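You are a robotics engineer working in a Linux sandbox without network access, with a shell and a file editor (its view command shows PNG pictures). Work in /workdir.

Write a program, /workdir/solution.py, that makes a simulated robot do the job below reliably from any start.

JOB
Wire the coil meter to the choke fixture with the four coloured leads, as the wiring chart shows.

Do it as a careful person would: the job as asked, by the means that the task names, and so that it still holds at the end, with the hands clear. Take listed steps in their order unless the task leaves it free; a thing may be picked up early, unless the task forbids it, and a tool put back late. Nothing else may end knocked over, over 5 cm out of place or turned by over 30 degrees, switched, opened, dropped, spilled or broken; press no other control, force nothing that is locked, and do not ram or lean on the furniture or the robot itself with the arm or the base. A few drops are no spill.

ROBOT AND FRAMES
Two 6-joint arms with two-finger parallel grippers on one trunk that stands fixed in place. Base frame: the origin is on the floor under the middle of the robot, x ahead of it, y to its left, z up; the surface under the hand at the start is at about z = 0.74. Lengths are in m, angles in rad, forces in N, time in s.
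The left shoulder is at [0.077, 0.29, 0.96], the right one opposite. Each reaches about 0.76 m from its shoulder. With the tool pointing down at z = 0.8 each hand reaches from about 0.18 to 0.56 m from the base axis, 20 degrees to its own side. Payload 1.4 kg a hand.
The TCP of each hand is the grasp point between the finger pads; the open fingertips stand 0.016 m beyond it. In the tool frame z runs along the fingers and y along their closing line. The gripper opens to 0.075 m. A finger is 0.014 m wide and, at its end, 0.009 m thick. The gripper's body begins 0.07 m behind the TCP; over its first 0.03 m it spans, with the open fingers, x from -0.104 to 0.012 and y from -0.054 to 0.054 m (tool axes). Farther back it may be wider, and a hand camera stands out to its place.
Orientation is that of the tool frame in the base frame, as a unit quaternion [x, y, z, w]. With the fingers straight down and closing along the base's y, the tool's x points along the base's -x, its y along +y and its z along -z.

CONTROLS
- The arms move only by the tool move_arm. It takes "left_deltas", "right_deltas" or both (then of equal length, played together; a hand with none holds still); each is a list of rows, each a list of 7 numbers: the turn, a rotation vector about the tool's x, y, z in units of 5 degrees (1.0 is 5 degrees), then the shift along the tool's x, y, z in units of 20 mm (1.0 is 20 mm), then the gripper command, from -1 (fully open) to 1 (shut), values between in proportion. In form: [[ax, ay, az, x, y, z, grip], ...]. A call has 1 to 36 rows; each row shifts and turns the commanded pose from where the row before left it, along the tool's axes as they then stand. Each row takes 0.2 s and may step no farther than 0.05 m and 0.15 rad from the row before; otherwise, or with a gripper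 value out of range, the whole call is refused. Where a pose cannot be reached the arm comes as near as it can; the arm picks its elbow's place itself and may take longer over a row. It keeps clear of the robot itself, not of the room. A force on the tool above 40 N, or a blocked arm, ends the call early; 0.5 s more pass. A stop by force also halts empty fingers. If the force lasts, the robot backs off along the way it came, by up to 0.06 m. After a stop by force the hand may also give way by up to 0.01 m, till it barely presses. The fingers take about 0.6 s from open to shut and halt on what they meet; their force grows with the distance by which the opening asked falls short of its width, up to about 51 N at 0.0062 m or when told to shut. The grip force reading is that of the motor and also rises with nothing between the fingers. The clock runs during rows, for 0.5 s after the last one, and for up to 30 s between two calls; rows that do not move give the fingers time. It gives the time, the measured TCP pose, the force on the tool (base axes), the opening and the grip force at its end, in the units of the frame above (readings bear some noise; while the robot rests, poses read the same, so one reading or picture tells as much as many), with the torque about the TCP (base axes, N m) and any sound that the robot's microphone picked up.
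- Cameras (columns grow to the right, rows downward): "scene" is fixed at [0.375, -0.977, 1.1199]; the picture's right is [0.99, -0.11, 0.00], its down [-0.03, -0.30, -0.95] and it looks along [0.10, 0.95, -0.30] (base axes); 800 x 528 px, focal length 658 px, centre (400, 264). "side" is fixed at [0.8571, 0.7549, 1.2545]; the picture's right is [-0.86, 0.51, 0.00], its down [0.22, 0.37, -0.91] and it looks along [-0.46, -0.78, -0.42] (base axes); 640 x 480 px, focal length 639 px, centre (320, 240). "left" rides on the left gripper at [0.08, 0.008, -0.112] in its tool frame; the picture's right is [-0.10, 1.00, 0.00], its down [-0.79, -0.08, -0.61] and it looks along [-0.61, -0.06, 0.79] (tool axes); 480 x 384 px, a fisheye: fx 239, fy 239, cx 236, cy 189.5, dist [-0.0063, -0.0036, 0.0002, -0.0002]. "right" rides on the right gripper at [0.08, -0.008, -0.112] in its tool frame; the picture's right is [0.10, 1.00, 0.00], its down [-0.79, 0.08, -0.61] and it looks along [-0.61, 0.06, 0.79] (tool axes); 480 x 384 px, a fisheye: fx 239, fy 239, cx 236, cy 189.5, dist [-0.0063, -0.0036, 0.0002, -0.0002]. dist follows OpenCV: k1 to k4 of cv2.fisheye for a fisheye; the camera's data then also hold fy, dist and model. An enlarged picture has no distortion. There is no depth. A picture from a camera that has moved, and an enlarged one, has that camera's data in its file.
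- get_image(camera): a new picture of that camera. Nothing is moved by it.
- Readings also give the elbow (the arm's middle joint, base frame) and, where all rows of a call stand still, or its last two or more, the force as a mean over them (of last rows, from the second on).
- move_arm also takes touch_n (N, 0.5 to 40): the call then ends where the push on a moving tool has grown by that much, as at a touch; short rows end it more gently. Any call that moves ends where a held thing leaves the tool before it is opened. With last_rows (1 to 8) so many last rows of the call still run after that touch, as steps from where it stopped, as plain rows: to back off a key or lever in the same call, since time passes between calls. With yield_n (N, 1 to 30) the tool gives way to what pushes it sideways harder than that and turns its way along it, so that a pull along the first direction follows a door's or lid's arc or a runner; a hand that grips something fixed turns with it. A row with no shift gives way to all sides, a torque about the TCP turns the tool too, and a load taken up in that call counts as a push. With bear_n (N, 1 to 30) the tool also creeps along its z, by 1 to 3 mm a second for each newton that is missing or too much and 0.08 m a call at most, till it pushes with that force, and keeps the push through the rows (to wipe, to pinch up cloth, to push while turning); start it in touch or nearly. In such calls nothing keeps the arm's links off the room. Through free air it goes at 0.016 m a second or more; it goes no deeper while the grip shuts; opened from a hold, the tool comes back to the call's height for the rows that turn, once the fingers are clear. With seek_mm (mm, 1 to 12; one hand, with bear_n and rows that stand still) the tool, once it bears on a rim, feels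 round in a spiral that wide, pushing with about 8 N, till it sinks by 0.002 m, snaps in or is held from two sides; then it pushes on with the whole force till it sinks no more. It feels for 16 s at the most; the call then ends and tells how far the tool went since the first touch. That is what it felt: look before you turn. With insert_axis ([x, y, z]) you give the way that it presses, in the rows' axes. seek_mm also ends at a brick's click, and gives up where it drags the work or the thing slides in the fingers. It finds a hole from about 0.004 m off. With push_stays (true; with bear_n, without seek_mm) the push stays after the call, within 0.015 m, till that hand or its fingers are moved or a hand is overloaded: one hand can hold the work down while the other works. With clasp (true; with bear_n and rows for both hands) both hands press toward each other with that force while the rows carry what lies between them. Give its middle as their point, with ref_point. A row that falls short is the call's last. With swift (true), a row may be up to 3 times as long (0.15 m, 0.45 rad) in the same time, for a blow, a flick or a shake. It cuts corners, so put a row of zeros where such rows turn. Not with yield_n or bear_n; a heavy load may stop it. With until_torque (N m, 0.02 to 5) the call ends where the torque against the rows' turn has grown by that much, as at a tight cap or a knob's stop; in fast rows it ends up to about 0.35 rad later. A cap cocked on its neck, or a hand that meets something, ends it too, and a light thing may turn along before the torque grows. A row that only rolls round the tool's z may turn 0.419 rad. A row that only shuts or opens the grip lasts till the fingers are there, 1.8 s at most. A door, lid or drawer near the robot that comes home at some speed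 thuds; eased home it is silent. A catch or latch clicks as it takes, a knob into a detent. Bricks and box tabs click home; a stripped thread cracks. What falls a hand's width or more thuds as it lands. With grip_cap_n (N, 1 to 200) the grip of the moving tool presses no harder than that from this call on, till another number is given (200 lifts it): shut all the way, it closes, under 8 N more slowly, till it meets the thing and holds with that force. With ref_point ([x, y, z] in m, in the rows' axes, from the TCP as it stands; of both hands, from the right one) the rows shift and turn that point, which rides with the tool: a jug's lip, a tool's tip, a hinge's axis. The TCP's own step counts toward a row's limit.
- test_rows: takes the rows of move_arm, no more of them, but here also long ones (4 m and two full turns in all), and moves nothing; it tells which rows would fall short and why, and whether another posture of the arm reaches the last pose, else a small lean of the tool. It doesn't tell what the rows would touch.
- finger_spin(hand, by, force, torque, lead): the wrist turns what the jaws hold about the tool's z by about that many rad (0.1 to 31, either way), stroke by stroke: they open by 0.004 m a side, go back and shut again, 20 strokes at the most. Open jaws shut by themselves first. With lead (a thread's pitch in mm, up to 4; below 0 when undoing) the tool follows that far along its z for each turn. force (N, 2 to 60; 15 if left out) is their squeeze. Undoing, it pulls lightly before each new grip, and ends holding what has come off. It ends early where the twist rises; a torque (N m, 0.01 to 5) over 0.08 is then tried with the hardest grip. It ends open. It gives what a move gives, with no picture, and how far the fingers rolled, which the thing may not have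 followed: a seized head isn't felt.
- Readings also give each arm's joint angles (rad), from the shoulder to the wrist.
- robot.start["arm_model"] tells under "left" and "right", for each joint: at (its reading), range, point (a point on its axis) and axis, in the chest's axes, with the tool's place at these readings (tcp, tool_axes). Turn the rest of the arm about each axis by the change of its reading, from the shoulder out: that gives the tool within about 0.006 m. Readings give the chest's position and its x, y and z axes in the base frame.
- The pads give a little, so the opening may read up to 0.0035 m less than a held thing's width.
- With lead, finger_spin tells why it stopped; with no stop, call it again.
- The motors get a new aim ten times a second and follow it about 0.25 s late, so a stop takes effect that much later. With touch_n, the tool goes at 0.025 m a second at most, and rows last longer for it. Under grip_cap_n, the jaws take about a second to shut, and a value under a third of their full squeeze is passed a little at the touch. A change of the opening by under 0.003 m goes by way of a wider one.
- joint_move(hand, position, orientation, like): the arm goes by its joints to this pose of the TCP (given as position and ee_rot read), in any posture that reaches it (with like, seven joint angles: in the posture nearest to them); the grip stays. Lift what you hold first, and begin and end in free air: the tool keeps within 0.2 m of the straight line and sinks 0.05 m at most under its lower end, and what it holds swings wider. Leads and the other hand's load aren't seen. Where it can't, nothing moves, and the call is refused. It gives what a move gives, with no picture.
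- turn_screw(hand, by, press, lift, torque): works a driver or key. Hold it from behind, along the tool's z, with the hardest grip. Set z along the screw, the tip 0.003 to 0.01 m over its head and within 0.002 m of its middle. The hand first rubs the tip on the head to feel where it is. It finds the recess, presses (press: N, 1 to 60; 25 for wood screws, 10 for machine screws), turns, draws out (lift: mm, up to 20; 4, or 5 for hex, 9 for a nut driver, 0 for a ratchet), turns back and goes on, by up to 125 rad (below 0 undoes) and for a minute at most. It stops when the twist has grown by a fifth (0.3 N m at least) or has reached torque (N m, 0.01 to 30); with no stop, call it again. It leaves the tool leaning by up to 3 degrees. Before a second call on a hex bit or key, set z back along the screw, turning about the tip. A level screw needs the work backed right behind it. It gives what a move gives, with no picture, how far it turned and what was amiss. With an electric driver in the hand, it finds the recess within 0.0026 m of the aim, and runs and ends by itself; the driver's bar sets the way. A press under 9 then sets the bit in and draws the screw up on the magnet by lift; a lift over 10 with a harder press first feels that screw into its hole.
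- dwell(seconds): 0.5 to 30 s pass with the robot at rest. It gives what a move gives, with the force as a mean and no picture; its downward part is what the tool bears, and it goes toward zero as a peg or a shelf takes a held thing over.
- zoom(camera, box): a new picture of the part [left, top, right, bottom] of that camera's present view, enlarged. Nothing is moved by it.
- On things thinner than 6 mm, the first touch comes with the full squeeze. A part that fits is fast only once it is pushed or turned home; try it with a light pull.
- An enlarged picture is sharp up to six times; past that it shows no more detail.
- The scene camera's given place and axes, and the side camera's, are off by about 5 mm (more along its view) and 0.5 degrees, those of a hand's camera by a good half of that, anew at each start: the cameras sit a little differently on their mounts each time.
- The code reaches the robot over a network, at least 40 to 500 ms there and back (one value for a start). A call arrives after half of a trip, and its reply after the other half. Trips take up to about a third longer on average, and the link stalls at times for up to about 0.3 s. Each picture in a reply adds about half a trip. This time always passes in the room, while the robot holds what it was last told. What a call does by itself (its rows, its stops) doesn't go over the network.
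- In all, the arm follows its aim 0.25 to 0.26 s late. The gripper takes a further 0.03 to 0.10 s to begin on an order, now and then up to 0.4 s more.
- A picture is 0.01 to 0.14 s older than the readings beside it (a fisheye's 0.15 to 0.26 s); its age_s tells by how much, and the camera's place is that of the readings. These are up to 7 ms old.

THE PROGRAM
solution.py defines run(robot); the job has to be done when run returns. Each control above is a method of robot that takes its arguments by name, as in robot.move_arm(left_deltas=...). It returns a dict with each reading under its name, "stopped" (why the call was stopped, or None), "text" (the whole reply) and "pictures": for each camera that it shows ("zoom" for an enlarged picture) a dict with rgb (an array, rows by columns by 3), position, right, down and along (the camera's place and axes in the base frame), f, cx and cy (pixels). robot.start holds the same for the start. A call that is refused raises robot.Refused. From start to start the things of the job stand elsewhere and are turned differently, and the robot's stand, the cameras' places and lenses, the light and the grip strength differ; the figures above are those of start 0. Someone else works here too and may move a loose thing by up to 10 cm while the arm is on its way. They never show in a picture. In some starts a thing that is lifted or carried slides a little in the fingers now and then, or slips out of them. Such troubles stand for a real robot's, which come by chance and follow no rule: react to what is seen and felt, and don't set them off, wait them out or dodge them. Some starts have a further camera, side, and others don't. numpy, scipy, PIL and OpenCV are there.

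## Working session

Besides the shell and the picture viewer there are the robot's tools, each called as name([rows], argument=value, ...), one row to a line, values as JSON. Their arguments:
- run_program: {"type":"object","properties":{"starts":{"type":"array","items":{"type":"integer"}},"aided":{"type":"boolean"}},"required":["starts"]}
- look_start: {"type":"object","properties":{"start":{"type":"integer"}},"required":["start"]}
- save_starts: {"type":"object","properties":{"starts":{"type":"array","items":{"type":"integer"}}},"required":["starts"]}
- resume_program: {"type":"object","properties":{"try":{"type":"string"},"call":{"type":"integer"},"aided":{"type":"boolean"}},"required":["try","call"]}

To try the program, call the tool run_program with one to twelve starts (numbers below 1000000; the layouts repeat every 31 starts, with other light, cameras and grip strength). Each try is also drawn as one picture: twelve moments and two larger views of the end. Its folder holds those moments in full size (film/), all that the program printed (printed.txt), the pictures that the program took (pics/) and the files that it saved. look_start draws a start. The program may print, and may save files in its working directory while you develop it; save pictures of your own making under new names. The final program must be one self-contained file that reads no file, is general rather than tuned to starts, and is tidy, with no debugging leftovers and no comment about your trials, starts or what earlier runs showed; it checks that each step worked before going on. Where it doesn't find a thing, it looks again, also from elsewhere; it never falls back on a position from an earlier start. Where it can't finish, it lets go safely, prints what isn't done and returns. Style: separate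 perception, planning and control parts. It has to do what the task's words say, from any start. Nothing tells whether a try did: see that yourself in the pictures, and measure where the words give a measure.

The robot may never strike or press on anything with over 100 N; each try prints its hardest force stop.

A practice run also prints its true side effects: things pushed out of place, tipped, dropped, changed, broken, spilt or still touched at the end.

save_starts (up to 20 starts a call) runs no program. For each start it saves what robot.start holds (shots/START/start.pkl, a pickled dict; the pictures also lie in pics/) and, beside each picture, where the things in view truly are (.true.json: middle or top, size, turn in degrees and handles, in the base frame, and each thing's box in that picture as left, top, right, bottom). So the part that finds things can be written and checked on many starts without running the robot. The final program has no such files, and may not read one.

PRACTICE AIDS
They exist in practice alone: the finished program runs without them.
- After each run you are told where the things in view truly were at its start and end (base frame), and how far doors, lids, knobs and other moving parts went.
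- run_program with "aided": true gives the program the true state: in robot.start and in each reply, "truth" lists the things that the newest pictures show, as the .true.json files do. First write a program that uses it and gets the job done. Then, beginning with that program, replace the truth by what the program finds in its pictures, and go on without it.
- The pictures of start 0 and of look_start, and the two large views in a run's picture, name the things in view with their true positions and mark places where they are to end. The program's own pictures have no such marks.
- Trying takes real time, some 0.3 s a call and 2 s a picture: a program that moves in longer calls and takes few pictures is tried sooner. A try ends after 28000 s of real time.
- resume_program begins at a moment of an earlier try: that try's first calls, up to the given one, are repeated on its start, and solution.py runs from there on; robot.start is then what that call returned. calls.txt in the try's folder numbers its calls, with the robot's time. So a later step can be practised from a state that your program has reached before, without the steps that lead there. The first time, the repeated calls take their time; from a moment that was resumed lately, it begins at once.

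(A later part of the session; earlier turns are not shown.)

```bash
cd /workdir; cat src/p00_head.py src/p50_room.py src/p55_grips.py
```

```text
"""Wire the coil meter to the choke fixture with four leads, as the wiring chart shows."""
import copy
import functools
import itertools
from collections import namedtuple

import cv2
import numpy as np
from scipy.cluster.hierarchy import fclusterdata
from scipy.sparse.csgraph import dijkstra
from scipy.spatial.distance import cdist
from scipy.spatial.transform import Rotation

cv2.setNumThreads(1)

# ======================================================================
# Geometry
# ======================================================================

UP = np.array([0.0, 0.0, 1.0])


def unit(v):
    return v / (np.linalg.norm(v, axis=-1, keepdims=True) + 1e-12)


def rotation(vector):
    """Rotation matrix of a rotation vector."""
    return cv2.Rodrigues(np.asarray(vector, float))[0]


def rotation_vector(matrix):
    return Rotation.from_matrix(matrix).as_rotvec()


def nearest_rotation(matrix):
    u, _, vt = np.linalg.svd(np.asarray(matrix, float))
    return u @ vt


def turn_onto(a, b):
    """The smallest rotation that takes the direction a to the direction b."""
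    axis = np.cross(a, b)
    return rotation(unit(axis) * np.arctan2(np.linalg.norm(axis), np.dot(a, b)))


def angle_between(a, b):
    return float(np.arccos(np.clip(np.dot(unit(a), unit(b)), -1.0, 1.0)))


def heading(v):
    return float(np.arctan2(v[1], v[0]))


def bearing(angle):
    """The level unit vector with this heading."""
    return np.array([np.cos(angle), np.sin(angle), 0.0])


def wrap(angle):
    return (angle + np.pi) % (2 * np.pi) - np.pi


class Pose:
    """A rigid placement: position p and axes R (as columns)."""

    def __init__(self, p, R=None):
        self.p = np.array(p, float)
        self.R = np.eye(3) if R is None else np.array(R, float)

    def __matmul__(self, other):
        return Pose(self.apply(other.p), self.R @ other.R)

    def apply(self, points):
        return np.asarray(points) @ self.R.T + self.p

    def local(self, points):
        return (np.asarray(points) - self.p) @ self.R

    def inverse(self):
        return Pose(-self.p @ self.R, self.R.T)

    def shifted(self, shift):
        return Pose(self.p + shift, self.R)

    def turned(self, turn, about):
        return Pose(about + turn @ (self.p - about), turn @ self.R)

    def towards(self, other, share):
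        turn = rotation(share * rotation_vector(other.R @ self.R.T))
        return Pose(self.p + share * (other.p - self.p), turn @ self.R)

    def gap(self, other):
        """Distance and angle to another pose."""
        return (float(np.linalg.norm(other.p - self.p)),
                float(np.linalg.norm(rotation_vector(other.R @ self.R.T))))




# ======================================================================
# Planning: room for the hands
# ======================================================================

Block = namedtuple("Block", "pose low high")


def tool_axes(azimuth, tilt):
    """Fingers down and leaning by tilt towards the azimuth, with the camera behind them."""
    return rotation(azimuth * UP) @ rotation([0, -tilt, 0]) @ np.diag([-1.0, 1.0, -1.0])


def hand_shape(opening):
    """Balls that fill out a hand: x, y, z in the tool frame, and radius."""
    balls = []
    for z, rear in np.linspace((FINGERTIP, -FINGER_HALF), (-0.054, -0.095), 11):
        half = finger_profile(z)[0] / 2
        balls += [(x, side * (opening / 2 + half), z - half / 2, half) for side in (-1, 1)
                  for x in np.linspace(rear + half, FINGER_HALF, 2 + int(-rear / 0.012))]
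    balls += [(x, y, -0.085, 0.022) for x in np.linspace(-0.09, 0, 4)
              for y in np.linspace(-0.04, 0.04, 4)]
    balls += [(-0.044, 0, z, 0.04) for z in (-0.12, -0.15, -0.18)]
    balls += [(x, 0, -0.134, 0.016) for x in (0.02, 0.045, 0.07)] + [(0.096, 0, -0.131, 0.024)]
    return np.array(balls)


def hands_apart(tool, other):
    """The gap between two hands."""
    balls = hand_shape(0.03)
    gaps = np.linalg.norm(tool.apply(balls[:, :3])[:, None] - other.apply(balls[:, :3]), axis=2)
    return float(np.min(gaps - balls[:, 3] - balls[:, 3:]))


class Room:
    """What the hands have to keep clear of: trunk, bench, boxes, plugs and the bench's back."""

    TRUNK = Block(Pose(np.zeros(3)), (-1, -0.42, 0), (0.148, 0.42, 0.9))
    TABLE = Block(Pose(np.zeros(3)), (-1, -2, 0), (2, 2, BENCH - 0.006))
    UNEXPLORED = Block(Pose(np.zeros(3)), (0.3, -2, 0), (2, 2, BENCH + 0.11))

    def __init__(self, boxes, standing=(), lying=(), cables=()):
        self.boxes = [Block(pose, low, high) for kind, pose in boxes.items() for low, high in
                      (((BOX_FRONT, -BOX_HALF, BENCH - kind.top), (BOX_BACK, BOX_HALF, 0)),
                       *kind.parts)]
        back = boxes[METER].p[0] + BOX_BACK + 0.025 if METER in boxes else 0.55
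        self.back = Block(Pose([back, 0, BENCH], rotation([0, 0.45, 0])), (0, -2, -1), (1, 2, 1))
        size = np.array([PLUG_RADIUS, PLUG_RADIUS, PLUG_HALF])
        self.standing = [Block(pose, -size - 0.015 * UP, size) for pose in standing]
        self.lying = [Block(pose, -size, size) for pose in lying]
        self.cables = np.reshape(cables, (-1, 3))
        self.blocks = [self.TRUNK, self.TABLE, self.back, *self.boxes, *self.standing]
        if len(boxes) < len(KINDS):
            self.blocks.append(self.UNEXPLORED)

    @staticmethod
    def distances(points, blocks):
        """From each point to the nearest block; negative inside one."""
        nearest = np.full(len(points), np.inf)
        for pose, low, high in blocks:
            local = pose.local(points)
            out = np.maximum(low - local, local - high)
            nearest = np.minimum(nearest, np.linalg.norm(np.maximum(out, 0), axis=1)
                                 + np.minimum(out.max(axis=1), 0))
        return nearest

    def clearance(self, tool, opening, blocks=None):
        """How far a hand is from touching anything."""
        balls = hand_shape(round(opening, 3))
        return float(np.min(self.distances(tool.apply(balls[:, :3]), self.blocks if blocks is None else blocks)
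                            - balls[:, 3]))

    def in_sight(self, eye, point, margin=0.0):
        line = np.linspace(point, point + 0.2 * unit(eye - point), 60)
        return self.distances(line, [self.back, *self.boxes, *self.standing]).min() > margin

    def resting_place(self, eye, ray):
        """Where a plug seen along a ray would lie; None if that is no place for a loose plug."""
        line = np.linspace(eye, eye + ray * (BENCH + PLUG_RADIUS - eye[2]) / ray[2], 200)
        on_box = np.flatnonzero(self.distances(line - PLUG_RADIUS * UP, self.boxes) < 0)
        line = line[:on_box[0] + 1] if len(on_box) else line
        return line[-1] if self.distances(line, [self.TRUNK, self.back]).min() > 0 else None

    def cables_at(self, plug, before, behind, beside):
        """Whether a cable lies within a rectangle around a lying plug."""
        _, y, z = plug.local(self.cables).T
        return bool(np.any((np.abs(y) < beside) & (z < before) & (z > -behind)))


class Arm:
    """An arm as the planner sees it, in true joint angles."""

    ELBOW = (0.5, 2.95)

    def __init__(self, side, chain, estimate):
        self.side, self.chain, self.estimate = side, chain, estimate
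        self.sign = np.sign(chain.points[0, 1])

    @property
    def offsets(self):
        return self.estimate.offsets(self.side)

    def limits(self, margin):
        low = self.chain.limits[:, 0] + np.maximum(self.offsets, 0)
        high = self.chain.limits[:, 1] + np.minimum(self.offsets, 0)
        low[2], high[2] = self.ELBOW
        return low + margin, high - margin

    def nearest(self, pose, margin=0.03):
        return np.clip(self.chain.angles(pose), *self.limits(margin))

    def reaches(self, pose, margin=0.05):
        q, (low, high) = self.chain.angles(pose), self.limits(margin)
        return bool(np.all((low <= q) & (q <= high)))

    def outward(self, point):
        """The heading from the shoulder to a point."""
        return heading(point - self.chain.points[0])

    def line(self, start, goal):
        """Joint angles along the straight way between two poses."""
        distance, angle = start.gap(goal)
        count = 1 + int(max(distance / 0.03, angle / 0.12))
        return [self.nearest(start.towards(goal, (k + 1) / count)) for k in range(count)]

    def raised(self, pose, opening, floor):
        """Joint angles above a pose with all of the hand over a floor, and leaning less."""
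        balls = hand_shape(round(opening, 3))
        lean, q = pose.R[:, 2], self.nearest(pose)
        tilt = angle_between(lean, -UP)
        eased = pose.turned(rotation(unit(np.cross(lean, -UP)) * max(tilt - 0.6, 0)), pose.p)
        for _ in range(4):
            short = floor - np.min(self.chain.pose(q).apply(balls[:, :3])[:, 2] - balls[:, 3])
            if short > 0.004:
                eased = eased.shifted(short * UP)
                q = self.nearest(eased)
        return q

    def route(self, room, start, goal, opening, lowest):
        """Joint angles that lead over everything, and at least as high as lowest, to the goal."""
        best, widest = None, -np.inf
        for floor in np.arange(lowest, BENCH + 0.24, 0.03):
            up, down = (self.raised(pose, opening, floor) for pose in (start, goal))
            count = 2 + int(np.abs(down - up).max() / 0.08)
            margin = min(room.clearance(self.chain.pose(q), opening)
                         for q in np.linspace(up, down, count))
            if margin > widest:
                best, widest = (up, down), margin
            if margin > 0.03:
                break
        up, down = best
        return [*self.line(start, self.chain.pose(up)), down, *self.line(self.chain.pose(down), goal)]

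    def viewpoint(self, room, target, distance, tilts=(10, 20, 30, 0, 40), swing=0.0):
        """A pose from which the hand's camera sees a target clear of the fingers."""
        sight, camera = unit(np.array([-0.3, 0, 0.95])), np.array([0.08, 0, -0.112])
        for back in (0, -0.04, 0.04, 0.08):
            for tilt in np.radians(tilts):
                for share in (0.5, 0, 1):
                    axes = tool_axes(share * self.outward(target) + swing, tilt)
                    pose = Pose(target - axes @ (camera + (distance + back) * sight), axes)
                    if self.reaches(pose) and room.clearance(pose, 0.075) > 0.03:
                        return pose
        return None

    def watching_poses(self, room, socket, azimuth):
        """Poses, high on this arm's side, from which to watch the other hand at a socket."""
        camera = np.array([0.08, 0, -0.112])
        for askew, distance in itertools.product((15, 30, 0, -15, 42, -30), (0.4, 0.46, 0.52)):
            facing = azimuth - self.sign * np.radians(90 - askew)
            eye = socket - distance * bearing(facing) + 0.26 * UP
            if not all(room.in_sight(eye, socket + up * UP, 0.005) for up in (0.015, 0.03)):
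                continue
            poses = (Pose(eye - axes @ camera, axes) for axes in (
                tool_axes(facing + self.sign * ahead, tilt) for ahead in (0.5, 0.25, 0) for tilt in (0.7, 0.85)))
            yield from itertools.islice((pose for pose in poses if self.reaches(pose)
                                         and room.clearance(pose, 0.075) > 0.05), 1)


# ======================================================================
# Planning: taking, turning over and plugging in
# ======================================================================
# A lying plug is best taken with the fingers leaning towards its pin, so that a turn of the wrist
# stands it upright. One that is held more squarely is swivelled upright in a light grip, with its
# tip in the socket. It is pushed in until it stands by itself; a steeper grip then presses it home.

TIP_MARGIN = 0.0013
FIRST_STOP, SEATED_GAP = 0.004, 0.0018
STAND_FORCE, HOME_FORCE, UNPLUG_FORCE, STEADYING_FORCE, MOST_PULL = 5.5, 18.0, 11.0, 8.0, 16.0
SWIVEL_SQUEEZE, FULL_SQUEEZE = 4, 200
PASSING_OPENING = 0.026
JOINT_STIFFNESS = np.array([80.0, 80.0, 80.0, 10.0, 10.0, 10.0])

# aside is how far the middle of the fingers is beside the plug, to take in a second one.
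Grip = namedtuple("Grip", "tilt reversed aside", defaults=(False, 0.0))
PLUGGING_GRIP, SQUARE_GRIP = Grip(np.radians(-32)), Grip(0.0)
DIRECT_GRIPS = [PLUGGING_GRIP, Grip(np.radians(-12)), SQUARE_GRIP]
MOVING_GRIPS = [Grip(np.radians(tilt), reverse) for reverse in (False, True)
                for tilt in (0, 12, -12, 24, 34)]
Bench = namedtuple("Bench", "front right left")

# What bears on where a loose plug is laid: its socket, the socket that has the lead's other end
# (or None), the points of its cable, the poses that have not helped so far, and the bench.
Errand = namedtuple("Errand", "socket mate cable used bench")

# An arm takes a tracked plug with a grip. If spot is given it lays the plug there, and either
# swivels it to the square grip (regrip) or leaves it to be taken anew. With a length it takes
# the cable instead, that far behind the plug.
Pick = namedtuple("Pick", "arm track grip spot regrip length", defaults=(0.0,))


def grip_pose(plug, grip, lift=0.0):
    """The tool's pose on a lying plug, with the fingertips by lift above what it lies on."""
    axes = tool_axes(heading(plug.R[:, 2]) + (0 if grip.reversed else np.pi), grip.tilt)
    height = lift + TIP_MARGIN + FINGER_HALF * abs(np.sin(grip.tilt))
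    return Pose(plug.apply([height - PLUG_RADIUS, grip.aside, 0]) - FINGERTIP * axes[:, 2], axes)


def held_pose(grip):
    """Where a plug sits in the hand with a grip."""
    plug = lying_plug(np.zeros(3), 0)
    return grip_pose(plug, grip).inverse() @ plug


def slant(held):
    """How far a held plug is from the angle that it has in the plugging grip."""
    return np.arctan2(held.R[0, 2], held.R[2, 2]) - np.pi / 2 - PLUGGING_GRIP.tilt


def straightened(held):
    """A held plug swivelled so as to have no slant, unless the wrist can make up for it."""
    turn = slant(held) if slant(held) > 0.05 else 0
    return held.turned(rotation([0, -turn, 0]), held.apply([0, 0, -0.7 * FINGER_HALF]))


def plugging_pose(socket, azimuth, held, height):
    """The tool's pose, turned as for plugging in, that has a held plug's tip this high over a socket."""
    tool = upright_plug(socket, azimuth, 0) @ straightened(held).inverse()
    return tool.shifted(socket + height * UP - tip_of(tool @ held))


def loaded(arm, q, point, force):
    """How much farther the soft joints have to be sent to push with a force at a point."""
    return arm.chain.jacobian(q, point)[:3].T @ force / JOINT_STIFFNESS


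def can_press(arm, room, tool, socket, force):
    """Whether the arm reaches a pose, and the farther pose that makes it push, with room to spare."""
    if not arm.reaches(tool) or room.clearance(tool, PASSING_OPENING) < 0.002:
        return False
    q = arm.chain.angles(tool)
    farther = arm.chain.pose(q + loaded(arm, q, socket, -force * UP))
    return arm.reaches(farther, 0.02) and room.clearance(farther, 0.013, [Room.TRUNK]) > 0.008


def homing_pose(arm, room, socket, azimuth):
    """The steepest grip on a standing plug that can press it home."""
    for tilt in np.radians([20, 26, 32, 38, 44]):
        axes = tool_axes(azimuth, tilt)
        tool = Pose(socket + (FIRST_STOP + PLUG_HALF - 0.001) * UP - FINGERTIP * axes[:, 2], axes)
        if can_press(arm, room, tool, socket, HOME_FORCE):
            return tool
    return None


def can_plug(arm, room, socket, azimuth, held):
    """Whether an arm can set a held plug on a socket from this direction, and push it in."""
    stages = (held, -0.003), (straightened(held), FIRST_STOP - PIN_LENGTH)
    return (all(can_press(arm, room, plugging_pose(socket, azimuth, *stage), socket, STAND_FORCE) for stage in stages)
            and arm.reaches(plugging_pose(socket, azimuth, held, 0.03)))


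def plugging_azimuth(arm, room, box, socket, held):
    """The direction from which an arm best brings a held plug to a socket; None if it cannot."""
    square, outward = heading(box.R[:, 0]), arm.outward(socket)
    azimuths = sorted(square + np.radians(np.arange(-50, 51, 5)),
                      key=lambda a: (a - square) ** 2 + 0.6 * (a - outward) ** 2)
    return next((azimuth for azimuth in azimuths if can_plug(arm, room, socket, azimuth, held)
                 and homing_pose(arm, room, socket, azimuth)), None)


def can_take(arm, room, plug, grip, slack=0.0):
    """Whether an arm can set its fingers round a plug; slack is room to spare."""
    tool, more = grip_pose(plug, grip, 0.008), 2 * abs(grip.aside)
    others = [block for block in room.lying if all(
        np.linalg.norm(block.pose.p - plug.apply([0, y, 0])) > 0.01 + more for y in (0, 2 * grip.aside))]
    return (all(arm.reaches(tool.shifted(up * UP), 0.03 + 5 * slack) for up in (-0.008, 0.02))
            and room.clearance(tool, 0.024 + more, [room.TRUNK, room.back, *room.boxes, *room.standing])
            > 0.003 + slack
            and (not others or room.clearance(grip_pose(plug, grip), 0.018 + more, others) > 0.5 * slack))


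def taking_pose(arm, room, track, grip, slack, most_skew=0.3):
    """A plug's pose, turned as little as lets an arm take it (the fingers square it up); or None."""
    skews = sorted(0.07 * np.arange(-7, 8), key=abs)
    poses = (lying_plug(track.pose.p, heading(track.pose.R[:, 2]) + skew)
             for skew in skews if abs(skew) <= most_skew)
    return next((plug for plug in poses if can_take(arm, room, plug, grip, slack)), None)


def in_the_open(arms, room, track):
    """Whether a plug lies on the bench where some arm could take it, but for other plugs."""
    room = copy.copy(room)
    room.lying = []
    return track.pose.p[2] < BENCH + 0.02 and any(
        taking_pose(arm, room, track, grip, 0.003) for grip in [*MOVING_GRIPS, PLUGGING_GRIP] for arm in arms)


def laying_spots(room, errand, plug, margin=0.03):
    """Free places on the bench for a plug: those clear of cables first, and the nearest first.

    The cable is springy, so the plug should keep its heading or else point away from it.
    """
    def turns_from(direction):
        return np.arccos(np.clip(np.sum(pins * unit(direction * [1, 1, 0]), axis=1), -1, 1))

    bench = errand.bench
    others = [block for block in room.lying if np.linalg.norm(block.pose.p - plug.p) > 0.01]
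    x, y, turn = (v.ravel() for v in np.meshgrid(np.arange(bench.front + 0.01 + margin, 0.48, 0.015),
                                                 np.arange(bench.right, bench.left, 0.03),
                                                 np.radians(np.arange(-75, 76, 15))))
    places = np.column_stack([x, y, np.full(len(x), BENCH + PLUG_RADIUS)])
    pins = -np.column_stack([np.cos(turn), np.sin(turn), 0 * turn])
    free = np.all([room.distances(places + along * pins, others + room.boxes) > margin
                   for along in (0.025, -0.015)], axis=0)
    if errand.mate is not None:
        free &= np.linalg.norm(places - errand.mate, axis=1) < 0.36
    for used in errand.used:
        free &= (np.linalg.norm(places - used.p, axis=1) > 0.055) | (turns_from(used.R[:, 2]) > 0.6)
    cable = np.vstack([plug.apply([0, 0, -0.1]), errand.cable[np.linalg.norm(errand.cable - plug.p, axis=1) < 0.2]])
    costs = (np.linalg.norm(places - plug.p, axis=1) + 0.4 * np.linalg.norm(places - errand.socket, axis=1)
             + 0.05 * np.abs(turn) + 0.07 * turns_from(plug.R[:, 2]) + 0.06 * turns_from(places - cable.mean(axis=0)))
    crossed = []
    for k in np.flatnonzero(free)[np.argsort(costs[free])]:
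        spot = lying_plug(places[k], np.pi + turn[k])
        if room.cables_at(spot, 0.035, 0.04, 0.025):
            crossed.append(spot)
        else:
            yield spot
    yield from crossed


def possible_picks(arms, room, box, errand, tracks):
    """Ways to get one of some plugs ready for a socket on a box, the most direct first."""
    @functools.cache
    def pluggers(grip):
        return [arm for arm in arms if plugging_azimuth(arm, room, box, errand.socket, held_pose(grip)) is not None]

    tracks = sorted(tracks, key=lambda track: np.linalg.norm(track.pose.p - errand.socket))
    for grip, track in itertools.product(DIRECT_GRIPS, tracks):
        for arm in pluggers(grip):
            plug = taking_pose(arm, room, track, grip, 0.003)
            if plug and (grip is SQUARE_GRIP or not room.cables_at(plug, 0.012, 0.03, 0.018)):
                yield Pick(arm, track, grip, None, False)
    last = SQUARE_GRIP if pluggers(SQUARE_GRIP) else PLUGGING_GRIP
    for regrip, track in itertools.product((True, False) if last is SQUARE_GRIP else (False,), tracks):
        holds = [(arm, grip) for grip in MOVING_GRIPS for arm in (pluggers(last) if regrip else arms)
                 if not (regrip and (grip.reversed or grip.tilt <= 0)) and taking_pose(arm, room, track, grip, 0.002)]
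        for spot in laying_spots(room, errand, levelled(track.pose)):
            if not holds:
                break
            takers = [arm for arm in pluggers(last) if can_take(arm, room, spot, last, 0.006 if regrip else 0.02)]
            for arm, grip in list(holds):
                if (arm in takers if regrip else takers) and can_take(arm, room, spot, grip, 0.005):
                    holds.remove((arm, grip))
                    yield Pick(arm, track, grip, spot, regrip)


def run_in(arm, room, tool, direction):
    """Poses by which a hand sinks to a pose along a direction, so that a cable trails behind."""
    for run in (0.09, 0.06, 0.03, 0):
        way = [tool.shifted(up * UP - share * run * direction)
               for share, up in ((1, 0.045), (0.5, 0.018), (0, 0.008))]
        if all(arm.reaches(pose, 0.02) and room.clearance(pose, 0.013) > 0.008 for pose in way[:2]):
            break
    return way


def steadying_pose(arm, room, box, other):
    """A pose with the shut fingertips on a box's front, far to this arm's side and clear of the other hand."""
    for aside, tilt, share in itertools.product((0.085, 0.054, 0.018), np.radians([25, 35, 45]), (1, 0.6)):
        point = box.apply([0.8 * LABEL_X, arm.sign * aside, 0])
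        axes = tool_axes(share * arm.outward(point), tilt)
        tool = Pose(point + FINGER_HALF * np.sin(tilt) * UP - FINGERTIP * axes[:, 2], axes)
        apart = min(hands_apart(tool.shifted(up * UP), other) for up in (0, 0.08))
        if apart > 0.045 and can_press(arm, room, tool.shifted(0.005 * UP), point, STEADYING_FORCE):
            return tool
    return None


def side_spot(arm, room, errand, grip):
    """A spot well beside the boxes, on an arm's side, at which to lay a whole lead out; or None."""
    edge = max(arm.sign * block.pose.p[1] for block in room.boxes) + BOX_HALF
    aim = lying_plug([errand.bench.front + 0.1, arm.sign * (edge + 0.25), BENCH], np.pi)
    spots = laying_spots(room, errand._replace(socket=aim.p, cable=np.zeros((0, 3)), used=[]), aim)
    return next((spot for spot in itertools.islice(spots, 1500)
                 if all(can_take(arm, room, spot, each, 0.01) for each in (grip, SQUARE_GRIP))), None)


def hoisting_picks(arms, room, errand, tracks):
    """Ways to take a lead by one of some plugs in order to hoist it."""
    grips = sorted(MOVING_GRIPS, key=lambda grip: (grip.reversed, abs(grip.tilt - 0.33)))
    for arm, track, grip in itertools.product(arms, tracks, grips):
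        spot = taking_pose(arm, room, track, grip, 0.003) and side_spot(arm, room, errand, grip)
        if spot:
            yield Pick(arm, track, grip, spot, False)


def hoisting_path(arm, start, anchor, mate, front, onward):
    """Joint angles that raise a lead over the anchor, where it leaves a box, and lay it out again.

    Pulled straight up, the lead takes the box's weight off itself and does not drag it along.
    The wrist rolls so that the pull cannot swivel the plug in the fingers. The free end comes
    down well behind the bench's front.
    """
    offset = (anchor - start.p) * [1, 1, 0]
    places = [anchor - 0.025 * unit(offset) + rise * UP for rise in (0.14, 0.25, 0.35, 0.45, 0.6)]
    places += [np.array([front + behind, onward[-1].p[1] - inside * arm.sign, BENCH + rise])
               for behind, inside, rise in ((0.16, 0.06, 0.6), (0.27, 0.04, 0.25))]
    poses = [start, start.shifted(0.3 * offset + 0.07 * UP)]
    for place in places:
        roll = rotation(arm.sign * min(5 * (place[2] - BENCH - 0.14), 1.5) * UP)
        leans = (Pose(place, tool_axes(arm.outward(place), tilt) @ roll) for tilt in np.arange(0.4, 1.9, 0.1))
        if mate is None or np.linalg.norm(place - mate) < 0.47:
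            poses += itertools.islice(filter(arm.reaches, leans), 1)
    return [q for a, b in itertools.pairwise([*poses, *onward]) for q in arm.line(a, b)]


def spreading_picks(arms, room, tracks):
    """Ways to take a plug together with another that lies too close beside it."""
    for track, other in itertools.product(tracks, room.lying):
        _, aside, along = levelled(track.pose).local(other.pose.p)
        if 0.007 < abs(aside) < 0.026 and abs(along) < 0.025:
            for tilt, arm in itertools.product(np.radians([0, 12, -12, 24, 34]), arms):
                if taking_pose(arm, room, track, Grip(tilt, False, aside / 2), 0.002):
                    yield Pick(arm, track, Grip(tilt, False, aside / 2), None, False)


def dragging_picks(arms, room, errand, holds):
    """Ways to take a lead by its cable and lay its plug in the open."""
    for (hold, length), arm, grip in itertools.product(holds, arms, MOVING_GRIPS):
        if can_take(arm, room, hold, grip, 0.004) and not room.cables_at(hold, 0.015, 0.015, 0.018):
            places = (spot.shifted(-length * spot.R[:, 2])
                      for spot in itertools.islice(laying_spots(room, errand, hold, 0.06), 600))
            place = next((place for place in places if can_take(arm, room, place, grip, 0.01)), None)
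            if place:
                yield Pick(arm, expected(hold, [0] * 3, [0, 0]), grip, place, False, length)


def squared(held):
    """A plug's pose in the hand once the closing fingers have squared it up between them."""
    pin = unit(held.R[:, 2] * [1, 0, 1])
    return Pose(held.p * [1, 0, 1], turn_onto(held.R[:, 2], pin) @ held.R)
```

```bash
cd /workdir; cat src/p60_hand.py src/p70_cell.py
```

```text
# ======================================================================
# Control: one hand
# ======================================================================

class Hand(Arm):
    """An arm with its gripper and camera; it makes up for the sag and friction of its joints."""

    PLAY = 1e-3 * np.array([2, 3, 3, 4, 3, 3])
    WIDE, FREE_STRAIN, SNAG_STRAIN = 0.075, 0.015, 0.024

    def __init__(self, robot, side, estimate):
        start = robot.start
        chest = Pose(start["chest position"], nearest_rotation(np.transpose(start["chest axes"])))
        super().__init__(side, Chain(start["arm_model"][side], chest), estimate)
        self.robot = robot
        self.read(start)
        estimate.add_arm(side, self.chain, self.reading)
        self.aim, self.sag, self.free_sag, self.sense = self.reading, *np.zeros((3, 6))
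        self.opening, self.snagged, self.unsure = self.WIDE, False, False
        self.lens = View(start["pictures"][side])
        self.mount = self.pose.inverse() @ self.lens.pose

    def read(self, reply):
        axes, self.reply = Rotation.from_quat(reply[self.side + "_ee_rot"]).as_matrix(), reply
        self.reading = self.chain.angles(Pose(reply[self.side + "_position"], axes))
        self.width = reply[self.side + "_grip_width"]
        self.force = np.array(reply[self.side + "_force"])

    @property
    def angles(self):
        return self.reading + self.offsets

    @property
    def pose(self):
        return self.chain.pose(self.angles)

    @property
    def holds_plug(self):
        return self.opening == 0 and self.width > 1.3 * PLUG_RADIUS

    @property
    def fingers(self):
        return Fingers(self.pose, self.width)

    @property
    def lag(self):
        """How far each joint falls short of its command, beyond its known sag and play."""
        return self.aim - self.reading - self.PLAY * self.sense - self.sag

    @property
    def strain(self):
        """How far something holds the hand back from where it was sent."""
        return float(np.linalg.norm(self.chain.jacobian(self.angles, self.pose.p)[:3] @ self.lag))

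    def look(self, point=None, span=None):
        """A picture from this hand, or an enlarged one of the span around a point."""
        self.lens.pose = self.pose @ self.mount
        if point is None:
            picture = self.robot.get_image(camera=self.side)["pictures"][self.side]
        else:
            picture = enlarged(self.robot, self.side, self.lens, self.lens.project(point),
                               span * self.lens.scale_at(point))
        view = View(picture)
        view.pose = self.lens.pose
        record(self, view)  # DEV
        return view

    def rows(self, aims, pace):
        """Rows that lead the commanded pose through these joint angles, easing in and out."""
        way = [self.aim]
        for aim in aims:
            way += list(np.linspace(way[-1], aim, 2 + int(np.abs(aim - way[-1]).max() / 0.1))[1:])
        poses = [self.chain.pose(q) for q in way]
        effort = np.cumsum([0] + [max(np.divide(a.gap(b), (0.04, 0.12))) / pace + 1e-6
                                  for a, b in itertools.pairwise(poses)])
        steps = np.array([0.35])
        while steps.sum() < effort[-1]:
            ramp = 0.35 * np.arange(1, len(steps) + 2)
            steps = np.minimum(np.minimum(ramp, ramp[::-1]), 1)
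        marks = np.cumsum(steps) / steps.sum() * effort[-1]
        stations = np.transpose([np.interp(marks, effort, joint) for joint in np.transpose(way)])
        poses = [poses[0]] + [self.chain.pose(q) for q in stations]
        return [self.row(a.inverse() @ b) for a, b in itertools.pairwise(poses)]

    def row(self, step=Pose(np.zeros(3))):
        return [*map(float, np.degrees(rotation_vector(step.R)) / 5), *map(float, step.p / 0.02),
                float(1 - 2 * self.opening / self.WIDE)]

    def play(self, rows, **options):
        """Play rows; False if they were cut short, which also resets the commanded pose."""
        for first in range(0, len(rows), 36):
            reply = self.robot.move_arm(**{self.side + "_deltas": rows[first:first + 36]}, **options)
            self.read(reply)
            note("play", self.side, len(rows), self.pose.p, "strain", self.strain * 1e3, "F", reply[self.side + "_force"], "w", self.width, odd(reply))  # DEV
            if reply["stopped"] or "out of reach" in reply["text"]:
                self.aim, self.sag, self.unsure = self.reading + self.free_sag, self.free_sag, True
                return False
        return True

    def aims(self, path):
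        """What to command for a path of true joint angles."""
        aims = []
        for before, q in itertools.pairwise([self.angles, *path]):
            self.sense = np.where(np.abs(q - before) > 0.0012, np.sign(q - before), self.sense)
            aims.append(q - self.offsets + self.sag + self.PLAY * self.sense)
        return aims

    def send(self, *legs, pace=1.0):
        """Play lists of commanded joint angles, with a short rest after each."""
        rows = []
        for leg in legs:
            leg = np.clip(leg, self.chain.limits[:, 0] + 0.005, self.chain.limits[:, 1] - 0.005)
            rows += self.rows(leg, pace) + [self.row()]
            self.aim = leg[-1]
        return self.play(rows)

    def follow(self, path, pace=1.0, clear=False):
        """Move, and learn from it how far the joints sag here; clear says that the end is in free air.

        After a stop it is not known what the arm was last told, so that is learnt instead.
        """
        arrived, free = self.send(self.aims(path), pace=pace), self.strain < self.FREE_STRAIN
        if arrived and self.unsure:
            self.aim, self.unsure = self.aim - self.lag, not clear
        elif arrived and clear:
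            self.sag = self.free_sag = self.sag + self.lag
        elif free:
            self.sag = self.sag + self.lag
        return arrived and free

    def stages(self, path, length):
        """A path cut into pieces over which the hand moves by about this length."""
        way = [q for a, b in itertools.pairwise([self.angles, *path])
               for q in np.linspace(a, b, 2 + int(np.abs(b - a).max() / 0.04))[1:]]
        places = np.array([self.pose.p] + [self.chain.pose(q).p for q in way])
        covered = np.cumsum(np.linalg.norm(np.diff(places, axis=0), axis=1))
        count = 1 + int(covered[-1] / length)
        ends = np.searchsorted(covered, covered[-1] * np.arange(1, count) / count)
        return [list(piece) for piece in np.split(np.array(way), ends) if len(piece)]

    def carry(self, path, held_back=None, stride=0.075):
        """Follow a path with a lead in short stages; if it holds the hand back, go back again."""
        held_back = held_back or (lambda: self.strain > self.SNAG_STRAIN)
        done, stages, self.snagged = [self.angles], self.stages(path, stride), False
        gripped = self.width
        for stage in stages:
            arrived = self.send(self.aims(stage))
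            note("TUG", self.strain * 1e3, self.pose.p, self.force, self.width * 1e3) if stride < 0.07 else 0  # DEV
            if self.width < 0.7 * gripped:
                return False
            done += stage
            landed = stage is stages[-1] and self.force[2] > 1
            if not arrived or (held_back() and not landed):
                self.snagged = arrived
                note("SNAG", self.strain * 1e3, self.pose.p)  # DEV
                self.go_back(done[-2::-1])
                return False
        if self.strain < self.FREE_STRAIN:
            self.sag = self.sag + self.lag
        return True

    def go_back(self, path):
        """Follow a path that the hand has just come, until it is down again."""
        stops = 0
        for stage in self.stages(path, 0.1):
            stops += not self.send(self.aims(stage))
            if stops == 2 or self.force[2] > 6:
                break

    def glide(self, *goals, pace=0.6):
        """Move in straight lines through some poses."""
        return self.follow([q for a, b in itertools.pairwise([self.pose, *goals])
                            for q in self.line(a, b)], pace)

    def settle(self, goal):
        """Move to a pose just below, with each joint coming to rest from its usual side."""
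        q = self.nearest(goal)
        sense = np.where(self.chain.jacobian(q, goal.p)[2] < 0.01, 1, -1)
        aims = self.aims([*self.line(self.pose, self.chain.pose(q - 0.008 * sense)), q])
        if self.send(aims[:-1], aims[-1:], pace=0.6) and self.strain < self.FREE_STRAIN:
            self.sag = self.sag + self.lag

    def touch_down(self, goal):
        """Lower the hand a little past a pose, and on until it rests lightly on something."""
        for depth in (0.002, 0.006, 0.01):
            self.send(self.aims(self.line(self.pose, goal.shifted(-depth * UP))), pace=0.3)
            if self.pose.p[2] > goal.p[2] - depth + 0.001 and self.force[2] > 1.5:
                return True
        return False

    def press(self, point, stages, rest=None):
        """Push a point down in stages of (depth, force); ease off at the depth rest, if given."""
        poses = [self.pose.shifted(-depth * UP) for depth, _ in stages]
        path = [self.nearest(pose, 0) for pose in poses]
        pushing = [aim + loaded(self, q, point - depth * UP, -force * UP)
                   for aim, q, (depth, force) in zip(self.aims(path), path, stages)]
        eased = [] if rest is None else [self.aims([self.nearest(self.pose.shifted(-rest * UP), 0)])]
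        return self.send(pushing, pushing[-1:], *eased, pace=0.25)

    def swivel(self, poses, point, force):
        """Move through poses with a light grip and a force on a point, so that the held thing turns in the fingers."""
        path = [self.nearest(pose, 0) for pose in poses]
        self.play([self.row()], grip_cap_n=SWIVEL_SQUEEZE)
        self.send([aim + loaded(self, q, point, force) for aim, q in zip(self.aims(path), path)], pace=0.25)
        self.play([self.row()], grip_cap_n=FULL_SQUEEZE)
        self.ease(0)

    def set_opening(self, opening):
        self.opening = opening
        self.play([self.row()])

    def ease(self, opening):
        """Stop bearing on what the hand rests on, and then move the fingers."""
        rows = self.rows([self.reading + self.sag], 1)
        self.aim, self.opening = self.reading + self.sag, opening
        if not self.play(rows + [self.row()]):
            self.set_opening(opening)


def enlarged(robot, camera, lens, middle, size):
    """The picture of a square of a camera's view, kept within that view."""
    size = int(np.clip(size, 80, min(lens.size) - 2))
    left, top = (int(v) for v in np.clip(middle - size / 2, 0, lens.size - size))
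    return robot.zoom(camera=camera, box=[left, top, left + size, top + size])["pictures"]["zoom"]


# ======================================================================
# Control: looking and getting about
# ======================================================================

class CannotFinish(Exception):
    """Something that the job needs was not found."""


class Cell:
    """What is known about the bench, and the moves and looks that keep it up to date."""

    def __init__(self, robot):
        self.robot = robot
        self.estimate = Estimate()
        self.hands = [Hand(robot, side, self.estimate) for side in ("left", "right")]
        self.unparked = set(self.hands)
        self.wiring = self.bench = None
        self.lying = {colour: [] for colour in COLOURS}
        self.cables = {colour: np.zeros((0, 3)) for colour in COLOURS}
        self.standing, self.caught = {}, {}

    def socket(self, colour, kind, box=None):
        return (box or self.estimate.box(kind)).apply(socket_place(self.wiring[colour][kind]))

    def mate(self, colour, kind):
        """Where the other end of a lead is plugged in, if it is."""
        other = next(other for other in KINDS if other is not kind)
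        return self.socket(colour, other) if (colour, other) in self.standing else None

    def room(self, colour=None, kind=None):
        """The obstacles, less the cable of a lead in work and its plug on a box."""
        return Room({kind: self.estimate.box(kind) for kind in self.estimate.found},
                    [upright_plug(self.socket(*end), 0, 0) for end in self.standing if end != (colour, kind)],
                    [track.pose for tracks in self.lying.values() for track in tracks],
                    np.vstack([points for other, points in self.cables.items() if other != colour]))

    def box_near(self, point):
        return min(KINDS, key=lambda kind: np.linalg.norm(self.estimate.box(kind).p - point))

    def other(self, hand):
        return next(other for other in self.hands if other is not hand)

    def hands_near(self, point):
        return sorted(self.hands, key=lambda hand: np.linalg.norm(hand.chain.points[0] - point))

    def way(self, hand, goal, *onward, height=0.03):
        """A hand's path over all that is in the way to a pose, and on through others."""
        far = np.linalg.norm((goal.p - hand.pose.p)[:2]) > 0.16
        path = hand.route(self.room(), hand.pose, goal, max(hand.opening, hand.width),
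                          BENCH + max(height, 0.15 * far))
        return path + [q for a, b in itertools.pairwise([goal, *onward]) for q in hand.line(a, b)]

    def make_way(self, hand):
        for other in self.unparked - {hand}:
            self.park(other)
        self.unparked.add(hand)

    def cross(self, hand, goal):
        self.unparked.add(hand)
        if hand.follow(self.way(hand, goal), clear=True):
            return True
        if "other arm" in hand.reply["text"]:
            hand.glide(hand.pose.shifted([0, 0.06 * hand.sign, 0.03]))
        return hand.follow(self.way(hand, goal), clear=True)

    def travel(self, hand, goal):
        """Bring an empty hand to a pose, with the other hand parked."""
        self.make_way(hand)
        return self.cross(hand, goal)

    def carry(self, hand, goal, *onward, height=0.03):
        self.make_way(hand)
        return hand.carry(self.way(hand, goal, *onward, height=height))

    def park(self, hand):
        shoulder = hand.chain.points[0]
        outward = hand.sign * np.radians(50)
        place = shoulder * [1, 1, 0] + 0.26 * bearing(outward) + (BENCH + 0.25) * UP
        self.cross(hand, Pose(place, tool_axes(outward, 0.15)))
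        self.unparked.discard(hand)

    def go_to_see(self, hand, target, distance, **wishes):
        pose = hand.viewpoint(self.room(), np.array(target), distance, **wishes)
        note("go_to_see", hand.side, target, pose and pose.p)  # DEV
        return pose is not None and self.travel(hand, pose)

    def take_in(self, hand, kind, sighting):
        """Learn from a sighting of a box; gives that box's pose as seen, or None."""
        if sighting is None or sighting.met < 100:
            note("no sighting", kind.name, sighting and sighting.met)  # DEV
            return None
        seen = hand.pose.inverse() @ sighting.pose
        if not self.estimate.observe(hand.side, hand.chain, hand.reading, kind,
                                     sighting._replace(pose=seen)):
            return None
        return hand.pose @ seen

    def measure(self, hand, kind):
        """Measure a box from where a hand is; if it is not where expected, search the view."""
        def closely(guess):
            view = hand.look(guess.p, 0.25)
            return self.take_in(hand, kind, measure_box(view, kind, guess, 0.04)) is not None

        if kind in self.estimate.found and closely(self.estimate.box(kind)):
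            return True
        rough = find_box(hand.look(), kind)
        return rough is not None and closely(rough.pose)

    def locate_box(self, kind, hands):
        """Look for a box, where it was last seen first and then all over the bench."""
        places = [self.estimate.box(kind).p] if kind in self.estimate.found else []
        places += [(x, y, kind.top) for x in (0.45, 0.55, 0.35) for y in (0, 0.2, -0.2)]
        for place, hand in itertools.product(places, hands):
            if self.go_to_see(hand, place, 0.28, tilts=(25, 35, 15)) and self.measure(hand, kind):
                return
        raise CannotFinish(f"the {kind.name} was not found")

    def view_of_box(self, hand, kind, point, span, by_labels):
        """A close view round a point, and a box's pose as that view shows it (or None)."""
        view, box = hand.look(point, span), self.estimate.box(kind)
        sighting = (measure_box(view, kind, box, 0.03) if by_labels
                    else fit_box(view, kind, align_box(view, kind, box, 0.01)))
        box = self.take_in(hand, kind, sighting)
        return view.placed(hand.pose @ hand.mount), box

    def hold_down(self, hand, kind):
        """Press a box onto the bench with shut fingers; gives the place where the hand rests."""
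        def steadying():
            return steadying_pose(hand, self.room(), self.estimate.box(kind), self.other(hand).pose)

        tool = steadying()
        if tool and self.cross(hand, tool.shifted(0.08 * UP)) and self.measure(hand, kind):
            tool, hand.opening = steadying() or tool, 0
            hand.glide(tool.shifted(0.015 * UP))
            hand.touch_down(tool)
            hand.press(hand.pose.apply([0, 0, FINGERTIP]), [(0, STEADYING_FORCE)])
            note("HOLD", hand.side, tool.p, hand.pose.p, hand.force, hands_apart(tool, self.other(hand).pose))  # DEV
        else:
            self.park(hand)
        return hand.pose.p

    def locate_camera(self, hand):
        place = locate_camera(hand.look(hand.pose.p, 0.16).placed(hand.mount), hand.width)
        note("camera", hand.side, hand.mount.p * 1e3, place is not None and place * 1e3)  # DEV
        if place is not None:
            hand.mount.p = place
        return place is not None

    def chart_views(self):
        """Pictures that may show the chart: from the fixed cameras, then from the hands."""
        def with_closer(camera, view):
            yield view
            extent = chart_extent(view)
            if extent is not None:
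                yield View(enlarged(self.robot, camera, view, *extent)).placed(view.pose)

        for camera in ("scene", "side"):
            if camera in self.robot.start["pictures"]:
                yield from with_closer(camera, View(self.robot.start["pictures"][camera]))
        behind = self.estimate.box(FIXTURE).p * [0, 1, 0] + [self.estimate.box(METER).p[0] + 0.27, 0, 0]
        for aside, distance in itertools.product((-0.08, 0.12, -0.28, 0.32), (0.48, 0.56)):
            target = behind + [0, aside, BENCH + 0.12]
            hand = self.hands_near(target)[0]
            if self.go_to_see(hand, target, distance, tilts=(52, 45, 60)):
                yield from with_closer(hand.side, hand.look())

    def loose_count(self, colour):
        return sum((colour, kind) not in self.standing for kind in KINDS)

    def remember(self, colour, tracks):
        """Put plugs just seen in the place of those known before."""
        others = [old for old in self.lying[colour]
                  if all(np.linalg.norm(old.pose.p - new.pose.p) > 0.02 for new in tracks)]
        self.lying[colour] = (tracks + others)[:self.loose_count(colour)]

    def forget(self, colour, track):
        self.lying[colour] = [other for other in self.lying[colour]
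                              if np.linalg.norm(other.pose.p - track.pose.p) > 0.01]

    def plug_places(self, view, colour):
        """Where a wide view may show loose plugs of a lead."""
        room, eye = self.room(), view.pose.p
        plugged = [self.socket(*end) + up * UP for end in self.standing if end[0] == colour
                   for up in (0.005, 0.02, 0.035)]
        places = [room.resting_place(eye, ray) for ray in thick_spots(view, colour)
                  if all(np.linalg.norm(np.cross(ray, point - eye)) > 0.011 for point in plugged)]
        return [place for place in places if place is not None]

    def notice_leads(self, view):
        """Bring what is known of all loose plugs and cables up to date with a wide view."""
        for colour in COLOURS:
            old = self.cables[colour]
            self.cables[colour] = np.vstack([old[~view.shows(view.project(old))], cable_points(view, colour)])
            places = self.plug_places(view, colour) if self.loose_count(colour) else []
            found = distinct(plug_near(view, colour, place, 0.002, 0.02, 0.8) for place in places)
            self.remember(colour, found)
            note("noticed", colour, [(t.pose.p, heading(t.pose.R[:, 2]) * 57.3) for t in found]) if found else 0  # DEV

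    def caught_at(self, colour, hand):
        """Where a lead runs under or onto a box, nearest to its outer front corner; None if it lies free."""
        plugs, room = [track.pose.p for track in self.lying[colour]], self.room()
        runs = cable_runs(self.cables[colour], plugs) if len(plugs) == 2 else []
        gaps = [room.distances(run + 0.01 * UP, room.boxes) for run in runs]
        ends = [run[gap.argmin()] for run, gap in zip(runs, gaps)]
        if runs and min(map(np.min, gaps)) < (0.01 if len(runs) == 2 else -0.005):
            corner = self.estimate.box(self.box_near(ends[0])).apply([BOX_FRONT, hand.sign * BOX_HALF, 0])
            return min(ends, key=lambda end: np.linalg.norm(end - corner))
        return None

    def side_places(self):
        """Where to look for leads: beside and between the boxes, nearer and farther."""
        middle = np.mean([self.estimate.box(kind).p for kind in KINDS], axis=0) * [1, 1, 0]
        return [middle + [x, y, BENCH] for x in (-0.08, -0.17, 0.03) for y in (0.38, -0.38, 0)]

    def locate_plugs(self, colour):
        """The loose plugs of a lead, looked for where last seen first and then all over."""
        known, found = [track.pose.p for track in self.lying[colour]], []
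        around = sorted(self.side_places(), key=lambda place: sum(np.linalg.norm(place - p) for p in known))
        for count, place in enumerate(known + around, -len(known)):
            if len(found) >= self.loose_count(colour) or (found and count >= 2):
                break
            distance = 0.22 if count < 0 else 0.33
            hand = next((h for h in self.hands_near(place) if self.go_to_see(h, place, distance)), None)
            if hand:
                view = hand.look()
                self.notice_leads(view)
                found = self.measure_plugs(hand, colour, self.plug_places(view, colour), found)
                self.remember(colour, found)
        return found

    def measure_plugs(self, hand, colour, places, tracks):
        """Some plugs, and those that closer pictures show at some places or right beside them."""
        def beside_first():
            return [track.pose.apply([0, aside, 0]) for track in tracks[:1] for aside in (-0.016, 0.016)]

        view = None
        for place in places[:4]:
            if len(tracks) < self.loose_count(colour):
                if view is None or not view.shows(view.project(place), 70):
                    view = hand.look(place, 0.15)
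                tracks = distinct([*tracks, plug_near(view, colour, place, 0.003, 0.12, 0.8)
                                   or plug_near(view, colour, place, 0.02, 0.6, 0.65)])
        for place in beside_first() if view and len(tracks) < self.loose_count(colour) else ():
            tracks = distinct([*tracks, plug_near(view, colour, place, 0.003, 0.12, 0.65)])
        return tracks[:self.loose_count(colour)]

    def inspect(self, kind):
        """Look at the plugs on a box, from several sides if need be, and note how each sits."""
        gaps = {colour: np.inf for colour in COLOURS if (colour, kind) in self.standing}
        for swing, hand in itertools.product((0, 0.45, -0.45), self.hands_near(self.estimate.box(kind).p)):
            middle = self.estimate.box(kind).p + 0.012 * UP
            doubtful = [colour for colour, gap in gaps.items() if gap > SEATED_GAP]
            if doubtful and self.go_to_see(hand, middle, 0.3, tilts=(42, 35, 50), swing=swing):
                view, box = self.view_of_box(hand, kind, middle, 0.23, True)
                if box is None:
                    self.measure(hand, kind)
                for colour in doubtful if box else ():
                    gap = standing_gap(view, colour, self.socket(colour, kind, box))
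                    note("CHECK", colour, kind.name, gap and gap * 1e3, truth(colour))  # DEV
                    if gap is not None:
                        gaps[colour] = min(gaps[colour], gap)
        for colour, gap in gaps.items():
            self.standing[colour, kind] = gap
            if np.isinf(gap):
                del self.standing[colour, kind]

    def survey(self):
        """Find the boxes, calibrate both hands on them, read the chart and find the leads."""
        for hand, kind in zip(self.hands, KINDS):
            self.locate_camera(hand)
            self.measure(hand, kind)
        for kind in KINDS:
            if kind not in self.estimate.found:
                self.locate_box(kind, self.hands)
        mat = [self.estimate.box(kind).p[None] for kind in KINDS]
        for hand, place, kinds in zip(self.hands, self.side_places(), (KINDS[::-1], KINDS)):
            for kind in kinds:
                if self.go_to_see(hand, self.estimate.box(kind).p, 0.24, tilts=(30, 40, 20)):
                    self.measure(hand, kind)
            farther = place + [0.14, -0.06 * hand.sign, 0]
            for target, distance, tilts in ((place, 0.34, (10, 20, 30)), (farther, 0.4, (28, 35, 20))):
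                if self.go_to_see(hand, target, distance, tilts=tilts):
                    view = hand.look()
                    self.notice_leads(view)
                    mat.append(mat_points(view))
            for colour in COLOURS:
                point = self.caught_at(colour, hand)
                if point is not None and self.hands_near(self.lying[colour][0].pose.p)[0] is hand:
                    self.caught[colour] = point
        low, high = np.percentile(np.vstack(mat), [1, 99], axis=0)
        self.bench = Bench(low[0] + 0.005, low[1] + 0.08, high[1] - 0.08)
        note("caught", self.caught, np.array(self.bench) - self.estimate.box(METER).p[[0, 1, 1]])  # DEV
        self.wiring = next(filter(None, map(read_chart, self.chart_views())), None)
        if self.wiring is None:
            raise CannotFinish("the wiring chart could not be read")
        note("wiring", {c: [k.sockets[i] for k, i in e.items()] for c, e in self.wiring.items()})  # DEV
```

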